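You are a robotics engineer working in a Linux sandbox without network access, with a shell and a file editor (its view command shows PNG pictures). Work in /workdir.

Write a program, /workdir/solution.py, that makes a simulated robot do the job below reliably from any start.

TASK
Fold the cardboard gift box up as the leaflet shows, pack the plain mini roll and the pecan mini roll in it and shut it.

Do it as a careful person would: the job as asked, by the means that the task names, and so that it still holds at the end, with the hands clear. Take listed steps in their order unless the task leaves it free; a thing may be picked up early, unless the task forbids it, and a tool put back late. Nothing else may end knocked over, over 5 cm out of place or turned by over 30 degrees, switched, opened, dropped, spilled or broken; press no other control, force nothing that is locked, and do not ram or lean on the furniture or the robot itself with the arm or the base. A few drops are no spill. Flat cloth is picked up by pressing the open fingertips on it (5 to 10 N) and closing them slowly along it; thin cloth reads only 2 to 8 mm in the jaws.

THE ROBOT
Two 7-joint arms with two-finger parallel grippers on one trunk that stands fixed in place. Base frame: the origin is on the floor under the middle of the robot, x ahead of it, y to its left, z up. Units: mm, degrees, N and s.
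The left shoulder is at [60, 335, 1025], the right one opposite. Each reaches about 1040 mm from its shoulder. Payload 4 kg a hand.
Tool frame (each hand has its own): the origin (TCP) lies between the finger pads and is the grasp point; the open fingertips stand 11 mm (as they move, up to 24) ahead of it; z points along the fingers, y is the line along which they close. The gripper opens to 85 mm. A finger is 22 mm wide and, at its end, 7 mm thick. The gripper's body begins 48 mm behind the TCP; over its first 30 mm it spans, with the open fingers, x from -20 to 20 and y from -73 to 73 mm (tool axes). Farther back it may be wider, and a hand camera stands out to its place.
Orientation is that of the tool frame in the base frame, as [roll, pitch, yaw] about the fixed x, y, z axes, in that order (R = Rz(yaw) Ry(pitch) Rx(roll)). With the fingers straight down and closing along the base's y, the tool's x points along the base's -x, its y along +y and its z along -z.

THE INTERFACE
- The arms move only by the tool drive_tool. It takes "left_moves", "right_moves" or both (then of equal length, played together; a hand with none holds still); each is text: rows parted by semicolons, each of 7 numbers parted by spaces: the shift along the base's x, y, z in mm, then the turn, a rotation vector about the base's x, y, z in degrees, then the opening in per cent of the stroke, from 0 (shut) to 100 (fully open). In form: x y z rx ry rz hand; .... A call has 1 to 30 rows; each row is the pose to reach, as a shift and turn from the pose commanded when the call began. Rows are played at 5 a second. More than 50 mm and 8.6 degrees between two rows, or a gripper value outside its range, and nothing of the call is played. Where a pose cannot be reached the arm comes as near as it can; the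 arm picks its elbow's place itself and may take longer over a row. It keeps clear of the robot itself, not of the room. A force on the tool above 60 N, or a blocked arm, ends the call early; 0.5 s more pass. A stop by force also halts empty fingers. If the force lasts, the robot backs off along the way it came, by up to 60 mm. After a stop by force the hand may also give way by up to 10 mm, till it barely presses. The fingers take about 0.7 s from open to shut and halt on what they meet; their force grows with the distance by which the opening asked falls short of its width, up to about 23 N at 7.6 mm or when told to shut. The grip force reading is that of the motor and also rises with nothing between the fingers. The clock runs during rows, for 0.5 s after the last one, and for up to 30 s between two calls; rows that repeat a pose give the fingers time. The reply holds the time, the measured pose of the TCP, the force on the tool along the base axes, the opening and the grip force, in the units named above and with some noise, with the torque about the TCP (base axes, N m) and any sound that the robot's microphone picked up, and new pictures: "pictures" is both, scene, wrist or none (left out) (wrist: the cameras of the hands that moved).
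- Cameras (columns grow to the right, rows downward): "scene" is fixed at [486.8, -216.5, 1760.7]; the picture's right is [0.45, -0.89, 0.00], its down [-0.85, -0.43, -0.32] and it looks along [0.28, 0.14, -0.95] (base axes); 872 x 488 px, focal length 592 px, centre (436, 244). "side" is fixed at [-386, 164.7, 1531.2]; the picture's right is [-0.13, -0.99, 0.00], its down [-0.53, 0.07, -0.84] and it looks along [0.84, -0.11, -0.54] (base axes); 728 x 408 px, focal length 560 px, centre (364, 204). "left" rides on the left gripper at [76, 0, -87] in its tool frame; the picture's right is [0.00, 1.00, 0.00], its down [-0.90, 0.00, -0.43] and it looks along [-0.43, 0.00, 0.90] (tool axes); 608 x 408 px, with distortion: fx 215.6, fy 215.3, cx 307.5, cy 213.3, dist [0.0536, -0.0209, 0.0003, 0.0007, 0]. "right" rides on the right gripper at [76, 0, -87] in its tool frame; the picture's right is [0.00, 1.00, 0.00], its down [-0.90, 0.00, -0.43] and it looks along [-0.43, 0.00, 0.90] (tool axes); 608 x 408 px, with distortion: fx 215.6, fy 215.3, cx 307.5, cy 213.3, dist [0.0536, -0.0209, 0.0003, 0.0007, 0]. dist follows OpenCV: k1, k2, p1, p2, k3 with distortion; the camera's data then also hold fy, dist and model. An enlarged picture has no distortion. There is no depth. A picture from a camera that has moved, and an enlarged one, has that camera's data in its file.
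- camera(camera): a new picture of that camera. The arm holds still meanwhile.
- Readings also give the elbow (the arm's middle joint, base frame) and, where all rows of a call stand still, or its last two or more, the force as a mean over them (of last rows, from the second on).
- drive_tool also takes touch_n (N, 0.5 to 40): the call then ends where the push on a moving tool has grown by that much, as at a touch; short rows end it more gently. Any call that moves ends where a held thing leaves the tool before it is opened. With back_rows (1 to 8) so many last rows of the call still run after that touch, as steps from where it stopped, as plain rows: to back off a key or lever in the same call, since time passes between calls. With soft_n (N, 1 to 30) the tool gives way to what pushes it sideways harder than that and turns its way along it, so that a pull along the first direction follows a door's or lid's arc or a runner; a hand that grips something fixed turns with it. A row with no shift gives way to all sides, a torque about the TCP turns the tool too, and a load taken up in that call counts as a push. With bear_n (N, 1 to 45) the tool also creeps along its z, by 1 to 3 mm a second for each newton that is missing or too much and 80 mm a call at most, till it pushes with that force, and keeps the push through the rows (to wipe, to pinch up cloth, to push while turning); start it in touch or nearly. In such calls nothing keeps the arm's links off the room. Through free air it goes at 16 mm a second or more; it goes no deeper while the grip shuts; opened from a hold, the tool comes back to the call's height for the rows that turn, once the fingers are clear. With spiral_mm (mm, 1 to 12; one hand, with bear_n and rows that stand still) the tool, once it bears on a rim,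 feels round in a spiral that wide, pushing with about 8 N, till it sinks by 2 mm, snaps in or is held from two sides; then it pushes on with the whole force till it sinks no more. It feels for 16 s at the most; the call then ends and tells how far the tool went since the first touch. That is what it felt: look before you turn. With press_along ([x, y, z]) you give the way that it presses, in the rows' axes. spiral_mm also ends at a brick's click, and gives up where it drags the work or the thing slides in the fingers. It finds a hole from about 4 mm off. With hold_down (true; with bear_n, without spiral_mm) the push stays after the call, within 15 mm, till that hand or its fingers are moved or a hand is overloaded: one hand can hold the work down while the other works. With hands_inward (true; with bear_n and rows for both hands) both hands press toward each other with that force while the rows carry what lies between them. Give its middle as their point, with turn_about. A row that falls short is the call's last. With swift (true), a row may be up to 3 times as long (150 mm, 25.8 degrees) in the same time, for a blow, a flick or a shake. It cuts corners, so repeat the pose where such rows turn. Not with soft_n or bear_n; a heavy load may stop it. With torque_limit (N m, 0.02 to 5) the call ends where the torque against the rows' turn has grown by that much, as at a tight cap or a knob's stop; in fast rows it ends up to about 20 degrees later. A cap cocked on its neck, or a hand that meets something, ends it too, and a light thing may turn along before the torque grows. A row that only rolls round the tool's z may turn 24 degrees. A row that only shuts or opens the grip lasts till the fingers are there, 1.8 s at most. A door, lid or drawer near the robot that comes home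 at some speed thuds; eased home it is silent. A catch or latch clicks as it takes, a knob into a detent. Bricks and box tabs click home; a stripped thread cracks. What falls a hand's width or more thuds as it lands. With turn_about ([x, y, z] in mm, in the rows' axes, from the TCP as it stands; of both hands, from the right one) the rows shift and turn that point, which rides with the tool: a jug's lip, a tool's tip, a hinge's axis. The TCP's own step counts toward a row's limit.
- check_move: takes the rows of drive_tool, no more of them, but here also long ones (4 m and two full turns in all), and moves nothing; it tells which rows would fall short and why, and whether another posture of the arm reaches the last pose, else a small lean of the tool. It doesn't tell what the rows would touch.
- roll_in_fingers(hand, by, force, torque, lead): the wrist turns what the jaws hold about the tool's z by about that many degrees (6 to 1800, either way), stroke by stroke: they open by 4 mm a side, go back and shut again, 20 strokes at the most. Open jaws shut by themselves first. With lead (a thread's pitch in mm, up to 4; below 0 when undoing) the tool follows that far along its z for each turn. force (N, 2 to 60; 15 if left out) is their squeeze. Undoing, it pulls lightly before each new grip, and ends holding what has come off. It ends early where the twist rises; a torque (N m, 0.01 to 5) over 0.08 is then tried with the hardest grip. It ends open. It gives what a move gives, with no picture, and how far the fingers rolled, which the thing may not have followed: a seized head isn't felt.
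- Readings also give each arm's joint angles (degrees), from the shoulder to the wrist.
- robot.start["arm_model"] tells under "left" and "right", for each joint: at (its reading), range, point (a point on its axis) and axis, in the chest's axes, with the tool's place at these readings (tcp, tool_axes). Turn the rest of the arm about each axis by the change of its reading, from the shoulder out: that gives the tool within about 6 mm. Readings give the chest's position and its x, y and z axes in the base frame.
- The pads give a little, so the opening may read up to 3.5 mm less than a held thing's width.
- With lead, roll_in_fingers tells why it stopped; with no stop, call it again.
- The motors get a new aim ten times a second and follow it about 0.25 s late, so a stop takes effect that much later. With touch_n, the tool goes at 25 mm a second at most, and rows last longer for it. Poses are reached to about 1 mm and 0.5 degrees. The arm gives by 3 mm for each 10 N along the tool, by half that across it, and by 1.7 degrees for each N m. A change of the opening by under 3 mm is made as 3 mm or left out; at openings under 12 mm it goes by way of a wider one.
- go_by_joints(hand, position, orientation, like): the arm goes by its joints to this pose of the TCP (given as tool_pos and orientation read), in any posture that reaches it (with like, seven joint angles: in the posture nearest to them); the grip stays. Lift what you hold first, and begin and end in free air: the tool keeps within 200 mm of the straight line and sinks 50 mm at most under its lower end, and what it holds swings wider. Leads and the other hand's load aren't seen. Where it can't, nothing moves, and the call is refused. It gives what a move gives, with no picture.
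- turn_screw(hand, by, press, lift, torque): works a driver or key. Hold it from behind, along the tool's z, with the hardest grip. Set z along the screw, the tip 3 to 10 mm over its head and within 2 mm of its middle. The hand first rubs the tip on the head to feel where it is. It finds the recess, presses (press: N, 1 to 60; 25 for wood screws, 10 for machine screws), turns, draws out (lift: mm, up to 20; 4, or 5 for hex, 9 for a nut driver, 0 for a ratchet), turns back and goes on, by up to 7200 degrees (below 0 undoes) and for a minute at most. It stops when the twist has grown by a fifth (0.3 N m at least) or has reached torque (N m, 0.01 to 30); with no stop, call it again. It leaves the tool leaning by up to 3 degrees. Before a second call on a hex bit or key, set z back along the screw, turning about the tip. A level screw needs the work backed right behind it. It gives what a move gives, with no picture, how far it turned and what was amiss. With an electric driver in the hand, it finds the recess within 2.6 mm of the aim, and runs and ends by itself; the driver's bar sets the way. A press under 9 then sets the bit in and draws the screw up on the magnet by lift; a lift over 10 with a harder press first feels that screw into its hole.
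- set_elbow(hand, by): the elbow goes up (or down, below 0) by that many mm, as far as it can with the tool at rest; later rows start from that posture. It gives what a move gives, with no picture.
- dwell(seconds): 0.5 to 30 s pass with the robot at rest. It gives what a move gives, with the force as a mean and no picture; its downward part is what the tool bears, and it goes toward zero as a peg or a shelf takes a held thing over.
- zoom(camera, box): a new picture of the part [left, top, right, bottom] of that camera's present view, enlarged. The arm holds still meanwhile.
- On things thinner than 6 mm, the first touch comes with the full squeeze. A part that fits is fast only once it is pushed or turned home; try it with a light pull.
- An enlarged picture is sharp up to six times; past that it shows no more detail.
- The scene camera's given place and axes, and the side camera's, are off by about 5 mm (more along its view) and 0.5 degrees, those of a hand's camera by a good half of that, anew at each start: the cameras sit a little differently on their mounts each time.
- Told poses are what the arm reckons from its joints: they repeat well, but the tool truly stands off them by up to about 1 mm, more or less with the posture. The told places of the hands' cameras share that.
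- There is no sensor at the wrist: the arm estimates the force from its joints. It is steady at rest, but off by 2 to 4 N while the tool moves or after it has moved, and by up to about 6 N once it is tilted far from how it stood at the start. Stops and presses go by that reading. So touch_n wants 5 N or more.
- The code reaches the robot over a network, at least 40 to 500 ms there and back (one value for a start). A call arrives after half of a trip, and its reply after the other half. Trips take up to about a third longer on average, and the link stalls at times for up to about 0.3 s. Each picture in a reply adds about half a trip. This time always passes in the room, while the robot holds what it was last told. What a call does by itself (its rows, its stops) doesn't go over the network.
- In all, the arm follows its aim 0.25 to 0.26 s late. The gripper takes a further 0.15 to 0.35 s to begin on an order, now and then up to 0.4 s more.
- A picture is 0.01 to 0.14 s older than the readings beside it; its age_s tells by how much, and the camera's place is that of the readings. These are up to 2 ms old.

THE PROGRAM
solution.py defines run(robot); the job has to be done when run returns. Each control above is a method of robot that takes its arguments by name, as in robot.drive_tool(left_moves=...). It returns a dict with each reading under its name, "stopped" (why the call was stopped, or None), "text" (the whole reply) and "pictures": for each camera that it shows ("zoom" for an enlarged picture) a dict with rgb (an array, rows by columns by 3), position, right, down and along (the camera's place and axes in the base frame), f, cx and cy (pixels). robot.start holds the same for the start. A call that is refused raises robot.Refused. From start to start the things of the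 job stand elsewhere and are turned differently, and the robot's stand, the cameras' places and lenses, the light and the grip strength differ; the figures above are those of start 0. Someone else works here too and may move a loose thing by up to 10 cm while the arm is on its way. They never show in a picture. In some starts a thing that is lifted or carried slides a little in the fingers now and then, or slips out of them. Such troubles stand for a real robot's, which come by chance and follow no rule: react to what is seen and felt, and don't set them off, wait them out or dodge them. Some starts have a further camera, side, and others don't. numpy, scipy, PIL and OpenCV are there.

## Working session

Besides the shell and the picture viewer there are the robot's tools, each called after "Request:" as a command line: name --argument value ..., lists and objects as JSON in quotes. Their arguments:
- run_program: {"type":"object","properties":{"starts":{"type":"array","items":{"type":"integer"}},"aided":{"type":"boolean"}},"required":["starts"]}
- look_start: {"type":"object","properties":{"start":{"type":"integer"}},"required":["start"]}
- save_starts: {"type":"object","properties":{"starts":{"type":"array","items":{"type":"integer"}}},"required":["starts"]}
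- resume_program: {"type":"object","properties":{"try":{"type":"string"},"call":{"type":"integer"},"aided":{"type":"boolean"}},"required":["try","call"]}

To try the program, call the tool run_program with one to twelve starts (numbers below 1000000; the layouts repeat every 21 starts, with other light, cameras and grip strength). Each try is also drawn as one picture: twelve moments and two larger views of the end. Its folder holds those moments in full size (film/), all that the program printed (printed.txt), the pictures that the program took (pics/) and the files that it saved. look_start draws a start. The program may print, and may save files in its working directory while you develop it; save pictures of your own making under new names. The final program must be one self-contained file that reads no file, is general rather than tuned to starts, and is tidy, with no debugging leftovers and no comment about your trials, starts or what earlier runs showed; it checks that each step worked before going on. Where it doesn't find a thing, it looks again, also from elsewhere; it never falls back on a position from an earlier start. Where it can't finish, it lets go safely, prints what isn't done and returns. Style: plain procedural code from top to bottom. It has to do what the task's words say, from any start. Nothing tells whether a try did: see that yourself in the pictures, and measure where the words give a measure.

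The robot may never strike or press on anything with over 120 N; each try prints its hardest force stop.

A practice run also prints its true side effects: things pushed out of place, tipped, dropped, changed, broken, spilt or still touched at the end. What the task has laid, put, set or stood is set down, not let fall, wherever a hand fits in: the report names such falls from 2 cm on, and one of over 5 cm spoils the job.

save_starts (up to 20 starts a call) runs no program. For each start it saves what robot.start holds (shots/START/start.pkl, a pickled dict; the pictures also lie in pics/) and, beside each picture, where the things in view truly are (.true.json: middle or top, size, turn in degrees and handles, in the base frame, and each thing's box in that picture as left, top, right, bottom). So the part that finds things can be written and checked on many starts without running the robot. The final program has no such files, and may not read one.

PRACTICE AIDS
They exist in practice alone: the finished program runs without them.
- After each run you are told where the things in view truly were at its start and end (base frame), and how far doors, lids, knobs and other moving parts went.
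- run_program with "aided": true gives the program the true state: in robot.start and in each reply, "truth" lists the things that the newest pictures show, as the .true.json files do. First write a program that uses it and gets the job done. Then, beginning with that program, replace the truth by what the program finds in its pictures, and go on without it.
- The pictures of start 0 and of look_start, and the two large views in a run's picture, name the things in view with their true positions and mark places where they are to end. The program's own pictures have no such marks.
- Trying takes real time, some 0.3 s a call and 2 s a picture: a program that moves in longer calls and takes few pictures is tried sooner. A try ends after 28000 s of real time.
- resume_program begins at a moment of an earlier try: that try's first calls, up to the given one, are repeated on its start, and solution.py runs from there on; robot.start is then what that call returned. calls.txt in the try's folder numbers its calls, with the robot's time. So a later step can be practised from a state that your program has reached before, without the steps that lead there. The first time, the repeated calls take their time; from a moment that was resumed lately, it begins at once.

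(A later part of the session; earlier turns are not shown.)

View /workdir/my/all0.png

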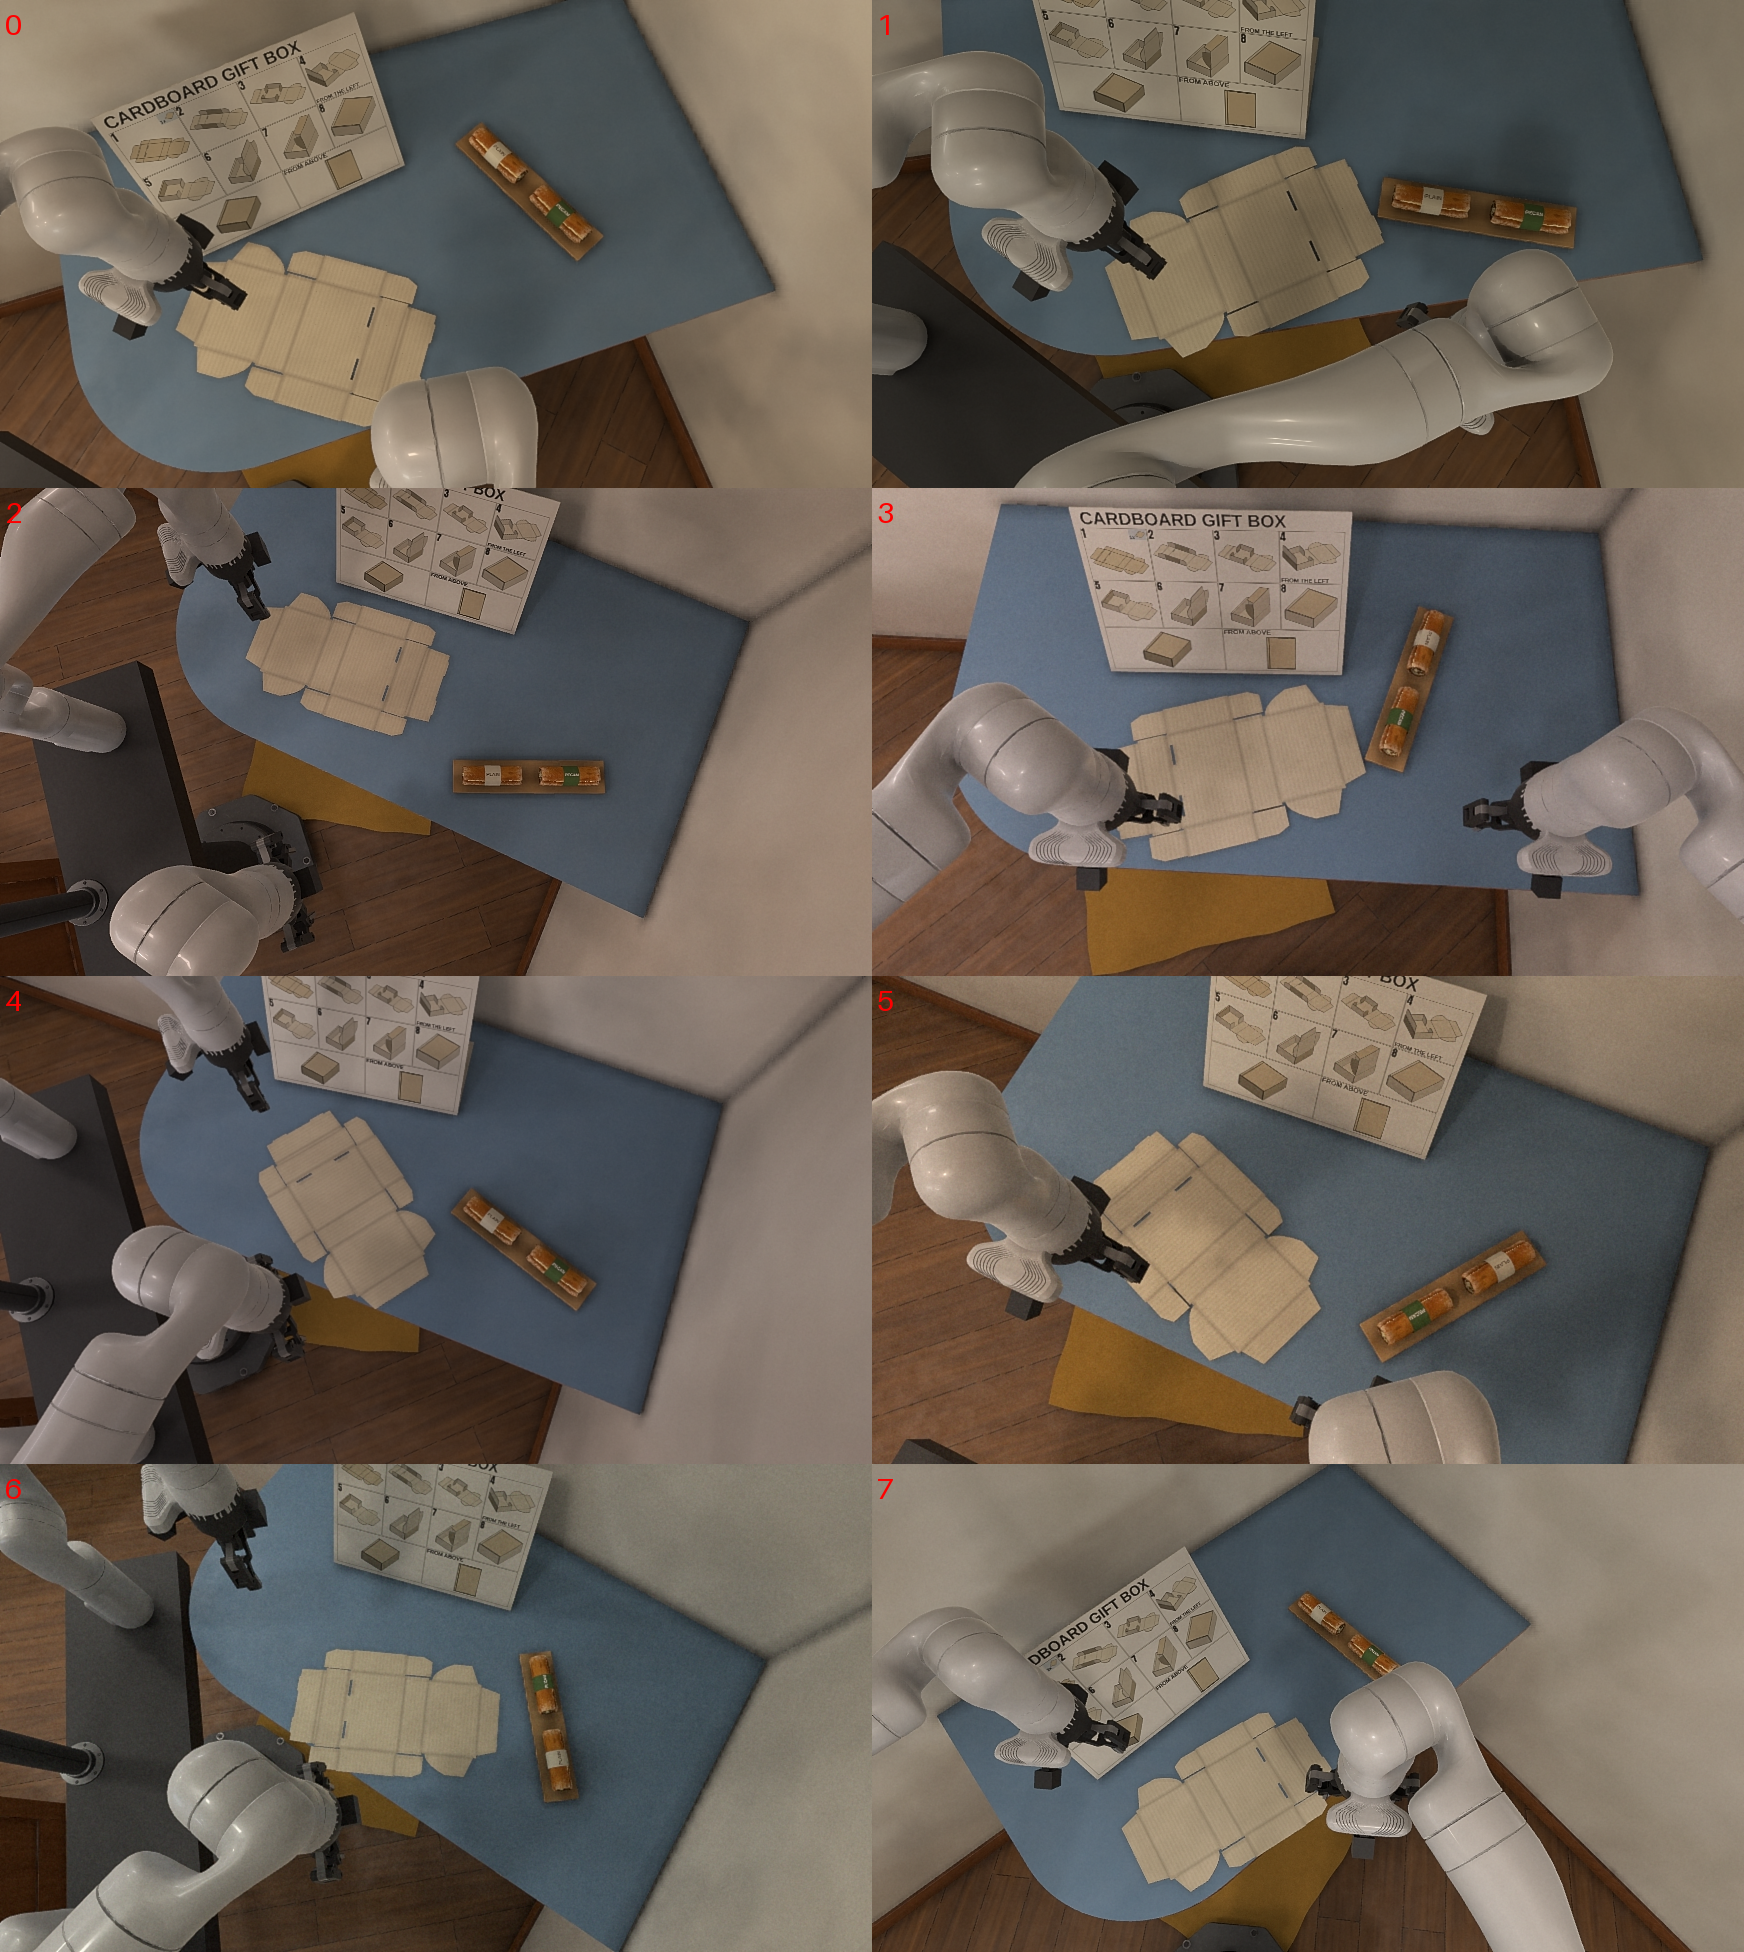

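View /workdir/my/all1.png

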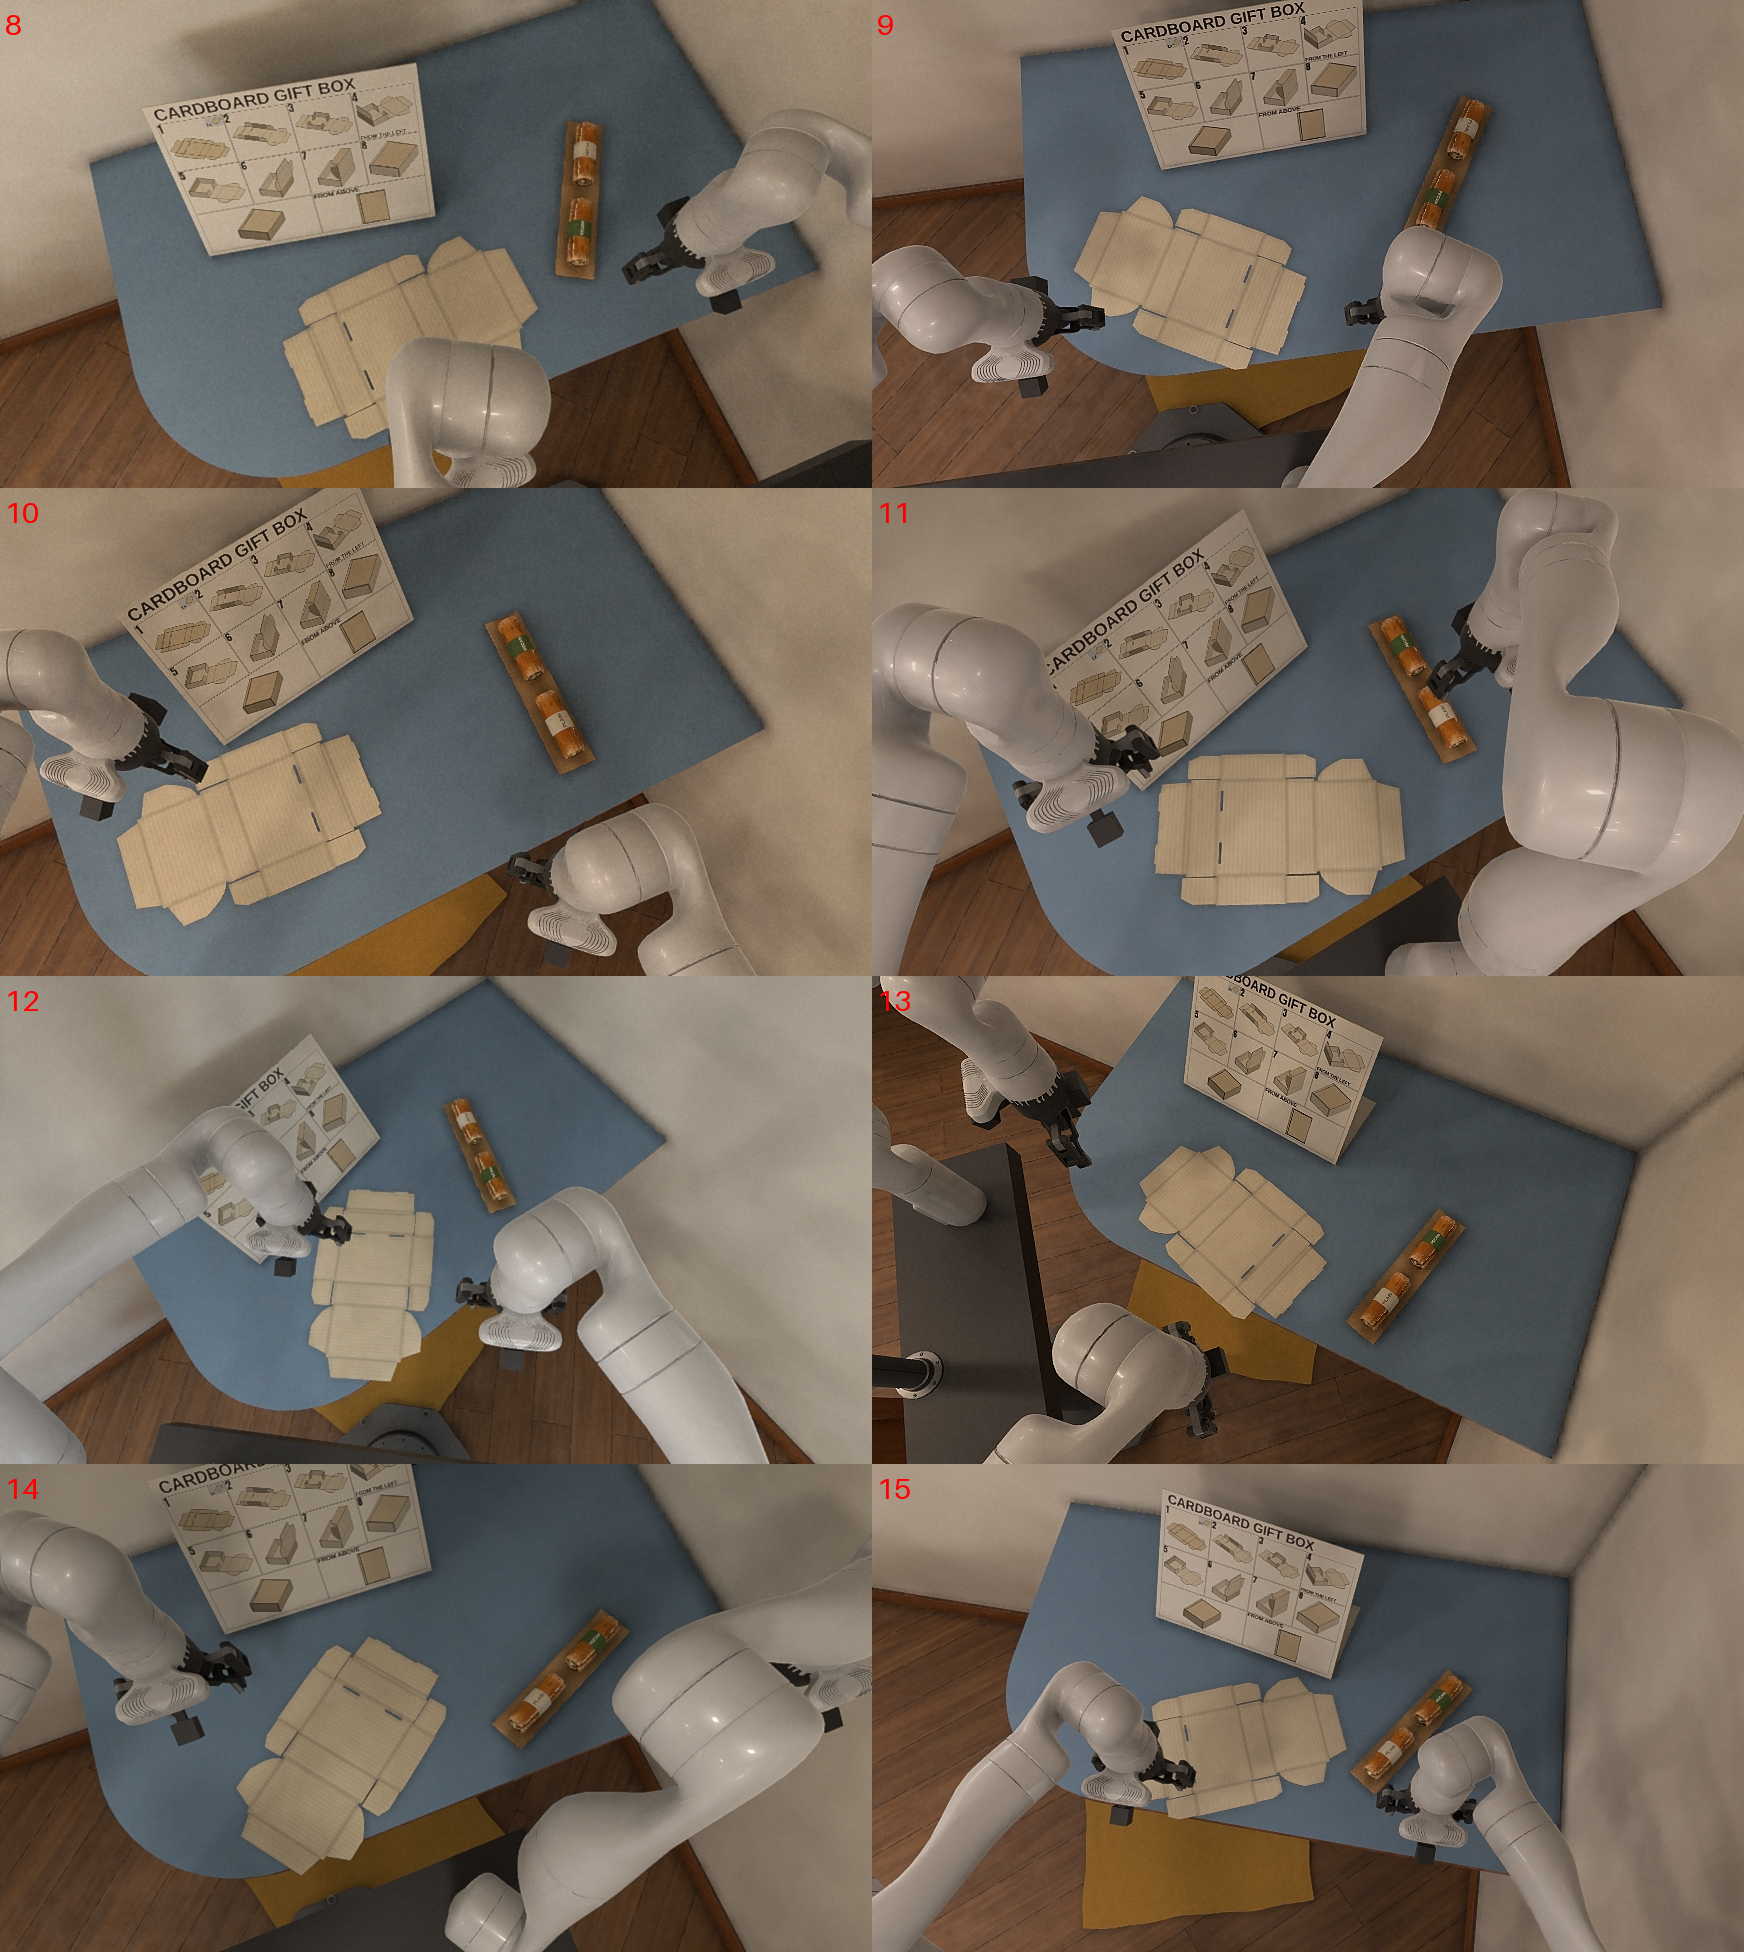

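View /workdir/my/all2.png

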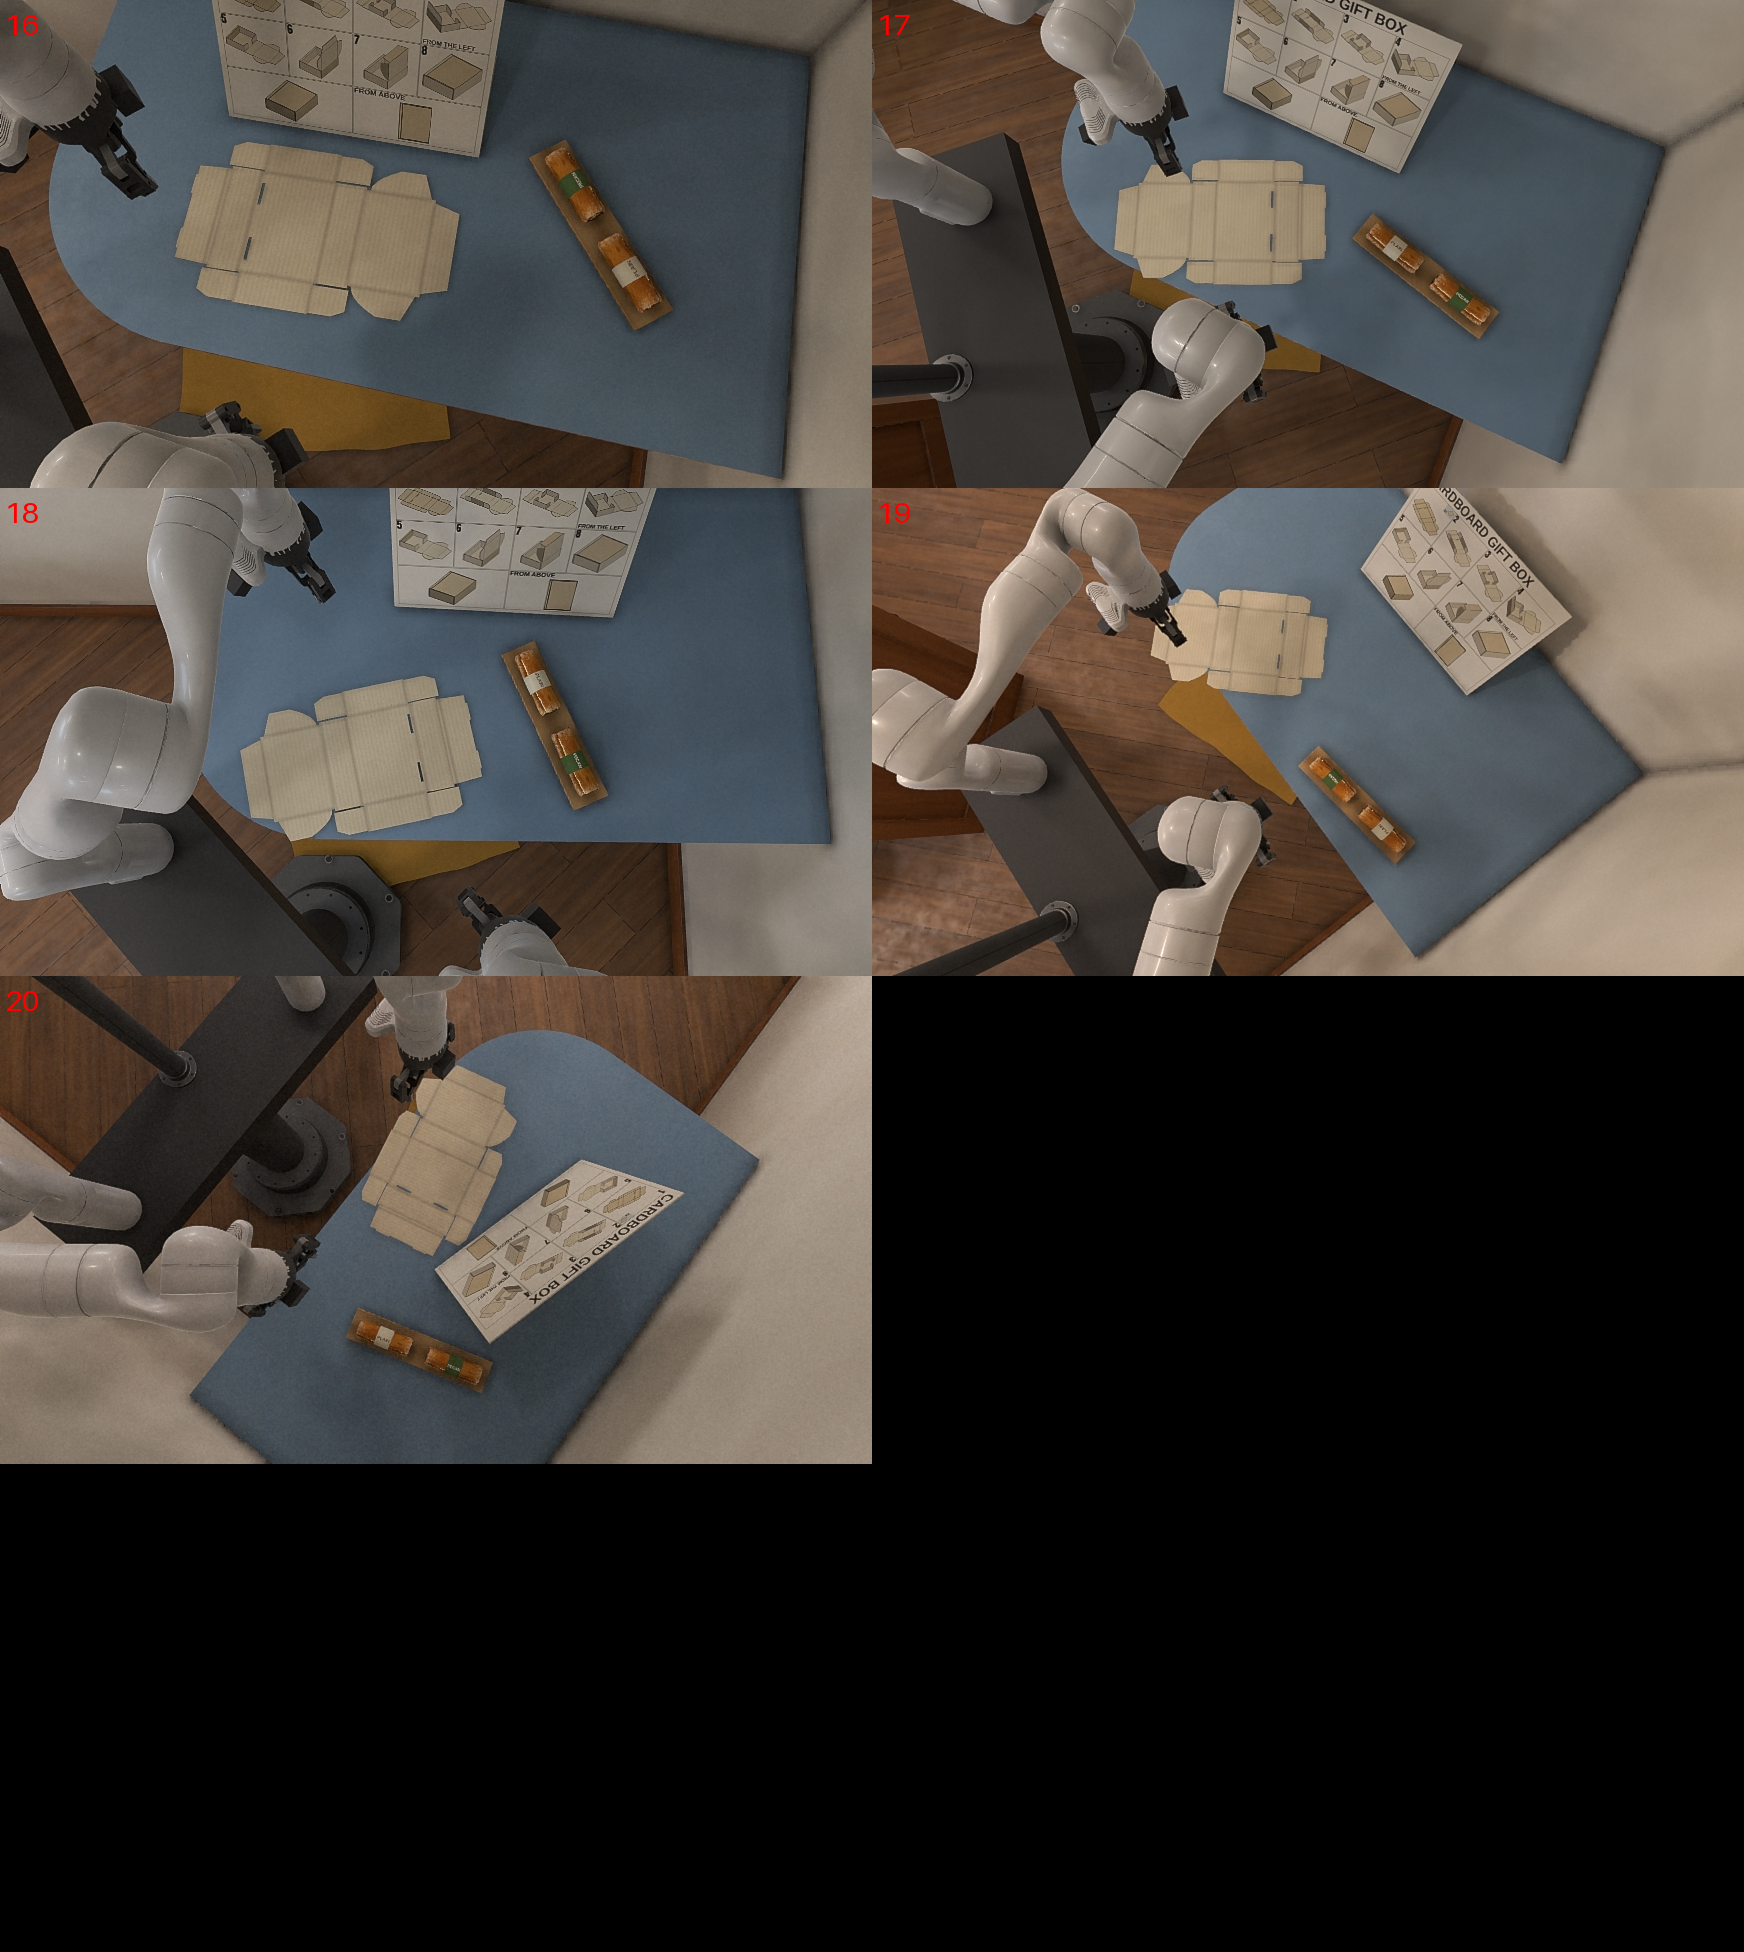

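```bash
cd /workdir; python3 -c "
import json,glob,pickle
import numpy as np
for s in range(21):
    T={}
    for f in glob.glob(f'shots/{s}/pics/*.true.json'):
        for t in json.load(open(f))['things']: T[t['name']]=t
    d=pickle.load(open(f'shots/{s}/start.pkl','rb'))
    b=T['cardboard gift box']; l=T['cardboard gift box lid']
    v=np.array(l['centre'])-b['centre']
    print(s,'box',b['centre'],b['size'],'liddir %.0f'%np.degrees(np.arctan2(v[1],v[0])),'| pl',T['plain mini roll']['centre'],T['plain mini roll']['yaw'],T['plain mini roll']['size'],'pe',T['pecan mini roll']['centre'],'| lf',T['leaflet']['centre'],T['leaflet']['yaw'],list(d['pictures']), d['left_tool_pos'],d['right_tool_pos'])
print(sorted(T))
"
cat > solution.py <<'E'
def run(robot):
    t=[x for x in robot.start['truth'] ] if isinstance(robot.start['truth'],list) else robot.start['truth']
    print(t)
    robot.zoom(camera='scene',box=[195,15,345,110])
    robot.zoom(camera='scene',box=[340,15,490,110])
    robot.zoom(camera='scene',box=[205,90,355,185])
    robot.zoom(camera='scene',box=[340,90,490,185])
    robot.zoom(camera='scene',box=[230,185,510,385])
E
```

```text
0 box [561.0, 26.0, 741.0] [168.0, 123.0, 3.0] liddir 102 | pl [990.0, -88.0, 767.0] -110.0 [125.0, 42.0, 38.0] pe [934.0, -237.0, 767.0] | lf [790.0, 267.0, 873.0] -37.0 ['scene', 'right', 'left', 'side'] [522.4, 148.5, 1001.8] [496.3, -221.9, 1053.5]Traceback (most recent call last):
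  File "<string>", line 11, in <module>
    print(s,'box',b['centre'],b['size'],'liddir %.0f'%np.degrees(np.arctan2(v[1],v[0])),'| pl',T['plain mini roll']['centre'],T['plain mini roll']['yaw'],T['plain mini roll']['size'],'pe',T['pecan mini roll']['centre'],'| lf',T['leaflet']['centre'],T['leaflet']['yaw'],list(d['pictures']), d['left_tool_pos'],d['right_tool_pos'])
                                                                                                                                                                                                                                  ~^^^^^^^^^^^
KeyError: 'leaflet'
```

Request:
run_program --starts '[3]' --aided true

```text
start 3: the program ran to its end; ended at 3 s after 5 calls; force stops 0; side effects: none; picture: runs/003_start3/film.png
truly, at the start (base frame, mm): cardboard gift box middle [614.0, 179.0, 741.0], turned -163.0 degrees; plain mini roll middle [870.0, -194.0, 767.0], turned 163.0 degrees; cardboard gift box inside top [614.0, 178.0, 743.0], turned -163.0 degrees; pecan mini roll middle [718.0, -146.0, 767.0], turned 163.0 degrees; cardboard gift box right front ear middle [485.0, 232.0, 741.0], turned to -0.0 degrees (shut 90.0, open 0.0); cardboard gift box right side middle [510.0, 148.0, 741.0], turned to 0.0 degrees (shut 90.0, open 0.0); cardboard gift box front wall middle [589.0, 262.0, 741.0], turned to -0.0 degrees (shut 90.0, open 0.0); cardboard gift box wall top middle [581.0, 289.0, 741.0], turned to -0.0 degrees (shut 90.0, open 0.0); cardboard gift box inner wall middle [573.0, 315.0, 741.0], turned to -0.0 degrees (shut 90.0, open 0.0); cardboard gift box right back ear middle [534.0, 66.0, 741.0], turned to 0.0 degrees (shut 90.0, open 0.0); cardboard gift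 box back wall middle [638.0, 96.0, 741.0], turned to -0.0 degrees (shut 90.0, open 0.0); cardboard gift box left front ear middle [693.0, 294.0, 741.0], turned to -0.0 degrees (shut 90.0, open 0.0); cardboard gift box left side middle [718.0, 210.0, 741.0], turned to 0.0 degrees (shut 90.0, open 0.0); cardboard gift box right lid wing middle [569.0, -12.0, 741.0], turned to 0.0 degrees (shut 90.0, open 0.0); cardboard gift box lid flap middle [683.0, -54.0, 741.0], turned to 0.0 degrees (shut 90.0, open 0.0); cardboard gift box lid middle [661.0, 19.0, 741.0], turned to -0.0 degrees (shut 90.0, open 0.0)
truly, at the end (base frame, mm): cardboard gift box middle [614.0, 179.0, 741.0], turned -163.0 degrees; plain mini roll middle [870.0, -194.0, 767.0], turned 163.0 degrees; cardboard gift box inside top [614.0, 178.0, 743.0], turned -163.0 degrees; pecan mini roll middle [718.0, -146.0, 767.0], turned 163.0 degrees; cardboard gift box right front ear middle [485.0, 232.0, 741.0], turned to -0.0 degrees (shut 90.0, open 0.0); cardboard gift box right side middle [510.0, 148.0, 741.0], turned to 0.0 degrees (shut 90.0, open 0.0); cardboard gift box front wall middle [589.0, 262.0, 741.0], turned to -0.0 degrees (shut 90.0, open 0.0); cardboard gift box wall top middle [581.0, 289.0, 741.0], turned to -0.0 degrees (shut 90.0, open 0.0); cardboard gift box inner wall middle [573.0, 315.0, 741.0], turned to -0.0 degrees (shut 90.0, open 0.0); cardboard gift box right back ear middle [534.0, 66.0, 741.0], turned to 0.0 degrees (shut 90.0, open 0.0); cardboard gift box back wall middle [638.0, 96.0, 741.0], turned to -0.0 degrees (shut 90.0, open 0.0); cardboard gift box left front ear middle [693.0, 294.0, 741.0], turned to -0.0 degrees (shut 90.0, open 0.0); cardboard gift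 box left side middle [718.0, 210.0, 741.0], turned to 0.0 degrees (shut 90.0, open 0.0); cardboard gift box right lid wing middle [569.0, -12.0, 741.0], turned to 0.0 degrees (shut 90.0, open 0.0); cardboard gift box lid flap middle [683.0, -54.0, 741.0], turned to 0.0 degrees (shut 90.0, open 0.0); cardboard gift box lid middle [661.0, 19.0, 741.0], turned to -0.0 degrees (shut 90.0, open 0.0)
truly, parts that move: cardboard gift box right front ear turns from 90 (shut) to 0 (open) degrees: -0 at the start, -0 to -0 on the way, -0 at the end; cardboard gift box right side turns from 90 (shut) to 0 (open) degrees: 0 at the start, 0 to 0 on the way, 0 at the end; cardboard gift box front wall turns from 90 (shut) to 0 (open) degrees: -0 at the start, -0 to -0 on the way, -0 at the end; cardboard gift box wall top turns from 90 (shut) to 0 (open) degrees: -0 at the start, -0 to -0 on the way, -0 at the end; cardboard gift box inner wall turns from 90 (shut) to 0 (open) degrees: -0 at the start, -0 to -0 on the way, -0 at the end; cardboard gift box right back ear turns from 90 (shut) to 0 (open) degrees: 0 at the start, 0 to 0 on the way, 0 at the end; cardboard gift box back wall turns from 90 (shut) to 0 (open) degrees: -0 at the start, -0 to -0 on the way, -0 at the end; cardboard gift box left front ear turns from 90 (shut) to 0 (open) degrees: -0 at the start, -0 to -0 on the way, -0 at the end
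t box right front ear', 'centre': [485.0, 232.0, 741.0], 'handles': [[482.0, 255.0, 741.0]], 'moves': 'turns', 'axis': [0.96, 0.29, 0.0], 'pivot': [492.0, 204.0, 741.0], 'now': -0.0, 'shut_open': [90.0, 0.0]}, {'name': 'cardboard gift box right side', 'centre': [510.0, 148.0, 741.0], 'moves': 'turns', 'axis': [-0.29, 0.96, 0.0], 'pivot': [533.0, 155.0, 741.0], 'now': 0.0, 'shut_open': [90.0, 0.0]}, {'name': 'cardboard gift box front wall', 'centre': [589.0, 262.0, 741.0], 'moves': 'turns', 'axis': [0.96, 0.29, 0.0], 'pivot': [596.0, 238.0, 741.0], 'now': -0.0, 'shut_open': [90.0, 0.0]}, {'name': 'cardboard gift box wall top', 'centre': [581.0, 289.0, 741.0], 'moves': 'turns', 'axis': [0.96, 0.29, 0.0], 'pivot': [582.0, 285.0, 741.0], 'now': -0.0, 'shut_open': [90.0, 0.0]}, {'name': 'cardboard gift box inner wall', 'centre': [573.0, 315.0, 741.0], 'handles': [[569.0, 330.0, 741.0]], 'moves': 'turns', 'axis': [0.96, 0.29, 0.0], 'pivot': [580.0, 292.0, 741.0], 'now': -0.0, 'shut_open': [90.0, 0.0]}, {'name': 'cardboard gift box right back ear', 'centre': [534.0, 66.0, 741.0], 'handles': [[544.0, 47.0, 741.0]], 'moves': 'turns', 'axis': [-0.96, -0.29, 0.0], 'pivot': [526.0, 92.0, 741.0], 'now': 0.0, 'shut_open': [90.0, 0.0]}, {'name': 'cardboard gift box back wall', 'centre': [638.0, 96.0, 741.0], 'moves': 'turns', 'axis': [-0.96, -0.29, 0.0], 'pivot': [631.0, 120.0, 741.0], 'now': -0.0, 'shut_open': [90.0, 0.0]}, {'name': 'cardboard gift box left front ear', 'centre': [693.0, 294.0, 741.0], 'handles': [[677.0, 313.0, 741.0]], 'moves': 'turns', 'axis': [0.96, 0.29, 0.0], 'pivot': [702.0, 266.0, 741.0], 'now': -0.0, 'shut_open': [90.0, 0.0]}, {'name': 'cardboard gift box left side', 'centre': [718.0, 210.0, 741.0], 'moves': 'turns', 'axis': [0.29, -0.96, 0.0], 'pivot': [694.0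, 203.0, 741.0], 'now': 0.0, 'shut_open': [90.0, 0.0]}, {'name': 'cardboard gift box right lid wing', 'centre': [569.0, -12.0, 741.0], 'handles': [[558.0, -27.0, 741.0]], 'moves': 'turns', 'axis': [-0.29, 0.96, 0.0], 'pivot': [585.0, -4.0, 741.0], 'now': 0.0, 'shut_open': [90.0, 0.0]}, {'name': 'cardboard gift box lid flap', 'centre': [683.0, -54.0, 741.0], 'handles': [[687.0, -67.0, 741.0]], 'moves': 'turns', 'axis': [-0.96, -0.29, 0.0], 'pivot': [677.0, -35.0, 741.0], 'now': 0.0, 'shut_open': [90.0, 0.0]}, {'name': 'cardboard gift box lid', 'centre': [661.0, 19.0, 741.0], 'moves': 'turns', 'axis': [-0.96, -0.29, 0.0], 'pivot': [645.0, 73.0, 741.0], 'now': -0.0, 'shut_open': [90.0, 0.0]}]
```

```bash
cd /workdir; ls -R runs/003_start3; cat runs/003_start3/calls.txt; python3 -c "
import json,glob,pickle
import numpy as np
for s in range(21):
    T={}
    for f in glob.glob(f'shots/{s}/pics/*.true.json'):
        for t in json.load(open(f))['things']: T[t['name']]=t
    d=pickle.load(open(f'shots/{s}/start.pkl','rb'))
    b=T['cardboard gift box']; l=T['cardboard gift box lid']
    v=np.array(l['centre'])-b['centre']
    lf=T.get('leaflet',{'centre':0,'yaw':0})
    print(s,'box',b['centre'],b['size'],'liddir %.0f'%np.degrees(np.arctan2(v[1],v[0])),'| pl',T['plain mini roll']['centre'],T['plain mini roll']['yaw'],'pe',T['pecan mini roll']['centre'],'| lf',lf['centre'],lf['yaw'],len(d['pictures']), d['left_tool_pos'],d['right_tool_pos'])
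print(sorted(T))
"
```

```text
runs/003_start3:
calls.txt
film
film.png
pics
printed.txt
solution.py

runs/003_start3/film:
00_0s.png
01_0s.png
02_0s.png
03_0s.png
04_0s.png
05_0s.png
06_3s.png
07_3s.png
08_3s.png
09_3s.png
10_3s.png
11_3s.png

runs/003_start3/pics:
000_left.json
000_left.png
000_right.json
000_right.png
000_scene.json
000_scene.png
000_side.json
000_side.png
001_zoom.json
001_zoom.png
002_zoom.json
002_zoom.png
003_zoom.json
003_zoom.png
004_zoom.json
004_zoom.png
005_zoom.json
005_zoom.png
1 0.2 s zoom
2 0.8 s zoom
3 1.4 s zoom
4 1.9 s zoom
5 2.5 s zoom
0 box [561.0, 26.0, 741.0] [168.0, 123.0, 3.0] liddir 102 | pl [990.0, -88.0, 767.0] -110.0 pe [934.0, -237.0, 767.0] | lf [790.0, 267.0, 873.0] -37.0 4 [522.4, 148.5, 1001.8] [496.3, -221.9, 1053.5]
1 box [534.0, -49.0, 741.0] [168.0, 123.0, 3.0] liddir 149 | pl [730.0, -224.0, 767.0] -64.0 pe [800.0, -367.0, 767.0] | lf 0 0 4 [374.8, 31.9, 1060.4] [495.7, -350.5, 1013.7]
2 box [637.0, 271.0, 741.0] [168.0, 123.0, 3.0] liddir 142 | pl [801.0, -49.0, 767.0] -21.0 pe [950.0, -106.0, 767.0] | lf 0 0 4 [504.1, 372.7, 1004.9] [446.1, -111.4, 1075.6]
3 box [614.0, 179.0, 741.0] [168.0, 123.0, 3.0] liddir -74 | pl [870.0, -194.0, 767.0] 163.0 pe [718.0, -146.0, 767.0] | lf 0 0 4 [494.5, 226.9, 1002.3] [511.9, -261.7, 975.7]
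4 box [583.0, -18.0, 741.0] [168.0, 123.0, 3.0] liddir -80 | pl [850.0, -222.0, 767.0] -63.0 pe [923.0, -365.0, 767.0] | lf [773.0, 233.0, 873.0] -36.0 4 [531.4, 112.4, 986.5] [466.1, -279.8, 1013.2]
5 box [642.0, 236.0, 741.0] [168.0, 123.0, 3.0] liddir -112 | pl [777.0, -270.0, 767.0] 144.0 pe [648.0, -175.0, 767.0] | lf 0 0 4 [499.7, 213.6, 1041.3] [436.9, -143.5, 1075.9]
6 box [546.0, -10.0, 741.0] [168.0, 123.0, 3.0] liddir -17 | pl [893.0, -191.0, 767.0] 85.0 pe [907.0, -32.0, 767.0] | lf 0 0 4 [426.8, 170.4, 1078.6] [485.9, -243.8, 1062.2]
7 box [532.0, -80.0, 741.0] [168.0, 123.0, 3.0] liddir 127 | pl [951.0, -200.0, 767.0] -129.0 pe [851.0, -325.0, 767.0] | lf [737.0, 170.0, 873.0] -43.0 4 [523.1, 144.4, 1010.0] [465.8, -280.0, 1078.4]
8 box [606.0, 230.0, 741.0] [168.0, 123.0, 3.0] liddir -86 | pl [802.0, -241.0, 767.0] 151.0 pe [662.0, -162.0, 767.0] | lf 0 0 4 [420.9, 185.9, 1075.1] [515.9, -171.9, 977.4]
9 box [453.0, -201.0, 741.0] [168.0, 123.0, 3.0] liddir 62 | pl [692.0, -737.0, 767.0] 148.0 pe [557.0, -652.0, 767.0] | lf 0 0 4 [375.4, -20.7, 1010.9] [330.4, -497.5, 1028.1]
10 box [528.0, 321.0, 741.0] [168.0, 123.0, 3.0] liddir 132 | pl [828.0, -101.0, 767.0] 42.0 pe [948.0, 5.0, 767.0] | lf 0 0 4 [509.5, 405.7, 1012.9] [526.0, -137.4, 989.1]
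11 box [401.0, -216.0, 741.0] [168.0, 123.0, 3.0] liddir -119 | pl [403.0, -618.0, 767.0] -6.0 pe [562.0, -635.0, 767.0] | lf 0 0 4 [452.7, -82.4, 1082.8] [383.0, -584.4, 990.8]
12 box [559.0, 88.0, 741.0] [168.0, 123.0, 3.0] liddir -177 | pl [928.0, -89.0, 767.0] -153.0 pe [785.0, -162.0, 767.0] | lf [742.0, 316.0, 873.0] -32.0 4 [520.1, 157.1, 992.0] [426.2, -173.8, 1071.8]
13 box [612.0, 59.0, 741.0] [168.0, 123.0, 3.0] liddir 119 | pl [839.0, -164.0, 767.0] 30.0 pe [977.0, -83.0, 767.0] | lf 0 0 4 [420.3, 186.5, 1068.7] [497.8, -219.0, 1016.5]
14 box [439.0, -252.0, 741.0] [168.0, 123.0, 3.0] liddir 127 | pl [355.0, -571.0, 767.0] -65.0 pe [423.0, -716.0, 767.0] | lf 0 0 4 [450.6, -91.1, 1055.1] [208.1, -781.2, 1004.3]Traceback (most recent call last):
  File "<string>", line 9, in <module>
    b=T['cardboard gift box']; l=T['cardboard gift box lid']
                                 ~^^^^^^^^^^^^^^^^^^^^^^^^^^
KeyError: 'cardboard gift box lid'
```

```bash
cd /workdir; python3 -c "
import json,glob,pickle
import numpy as np
for s in range(15,21):
    T={}
    for f in glob.glob(f'shots/{s}/pics/*.true.json'):
        for t in json.load(open(f))['things']: T[t['name']]=t
    d=pickle.load(open(f'shots/{s}/start.pkl','rb'))
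    b=T['cardboard gift box']
    lf=T.get('leaflet',{'centre':0,'yaw':0})
    print(s,'box',b['centre'],b['size'],'liddir %.0f'%(b['yaw']+90),'| pl',T['plain mini roll']['centre'],T['plain mini roll']['yaw'],'pe',T['pecan mini roll']['centre'],'| lf',lf['centre'],lf['yaw'],len(d['pictures']), d['left_tool_pos'],d['right_tool_pos'])
from PIL import Image
ims=[Image.open(f'runs/003_start3/pics/00{i}_zoom.png') for i in range(1,5)]
print([i.size for i in ims])
w,h=ims[0].size
W=Image.new('RGB',(2*w,2*h))
for j,i in enumerate(ims): W.paste(i,((j%2)*w,(j//2)*h))
W.save('my/leaf.png')
"
```

```text
15 box [645.0, 218.0, 741.0] [168.0, 123.0, 3.0] liddir -67 | pl [690.0, -137.0, 767.0] -33.0 pe [824.0, -225.0, 767.0] | lf 0 0 4 [485.6, 245.6, 1061.3] [513.6, -178.4, 1019.6]
16 box [578.0, 219.0, 741.0] [168.0, 123.0, 3.0] liddir -42 | pl [978.0, -135.0, 767.0] 85.0 pe [992.0, 24.0, 767.0] | lf [809.0, 365.0, 873.0] -43.0 4 [475.1, 265.2, 1060.4] [443.5, -119.9, 1051.2]
17 box [582.0, 95.0, 741.0] [168.0, 123.0, 3.0] liddir 159 | pl [844.0, -72.0, 767.0] -60.0 pe [923.0, -211.0, 767.0] | lf 0 0 4 [510.8, 186.5, 1007.0] [516.5, -167.6, 980.9]
18 box [488.0, 153.0, 741.0] [168.0, 123.0, 3.0] liddir 148 | pl [778.0, 49.0, 767.0] -111.0 pe [721.0, -100.0, 767.0] | lf [910.0, 258.0, 873.0] -48.0 4 [580.8, 402.5, 983.5] [432.1, -156.5, 1052.3]
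19 box [697.0, 270.0, 741.0] [168.0, 123.0, 3.0] liddir 137 | pl [659.0, -273.0, 767.0] 98.0 pe [636.0, -115.0, 767.0] | lf 0 0 4 [541.7, 315.6, 997.1] [450.5, -94.9, 1033.3]
20 box [571.0, 162.0, 741.0] [168.0, 123.0, 3.0] liddir 102 | pl [707.0, -185.0, 767.0] 16.0 pe [861.0, -141.0, 767.0] | lf 0 0 4 [478.6, 257.3, 993.2] [520.6, -155.2, 1002.6]
[(872, 488), (872, 488), (872, 488), (872, 488)]
```

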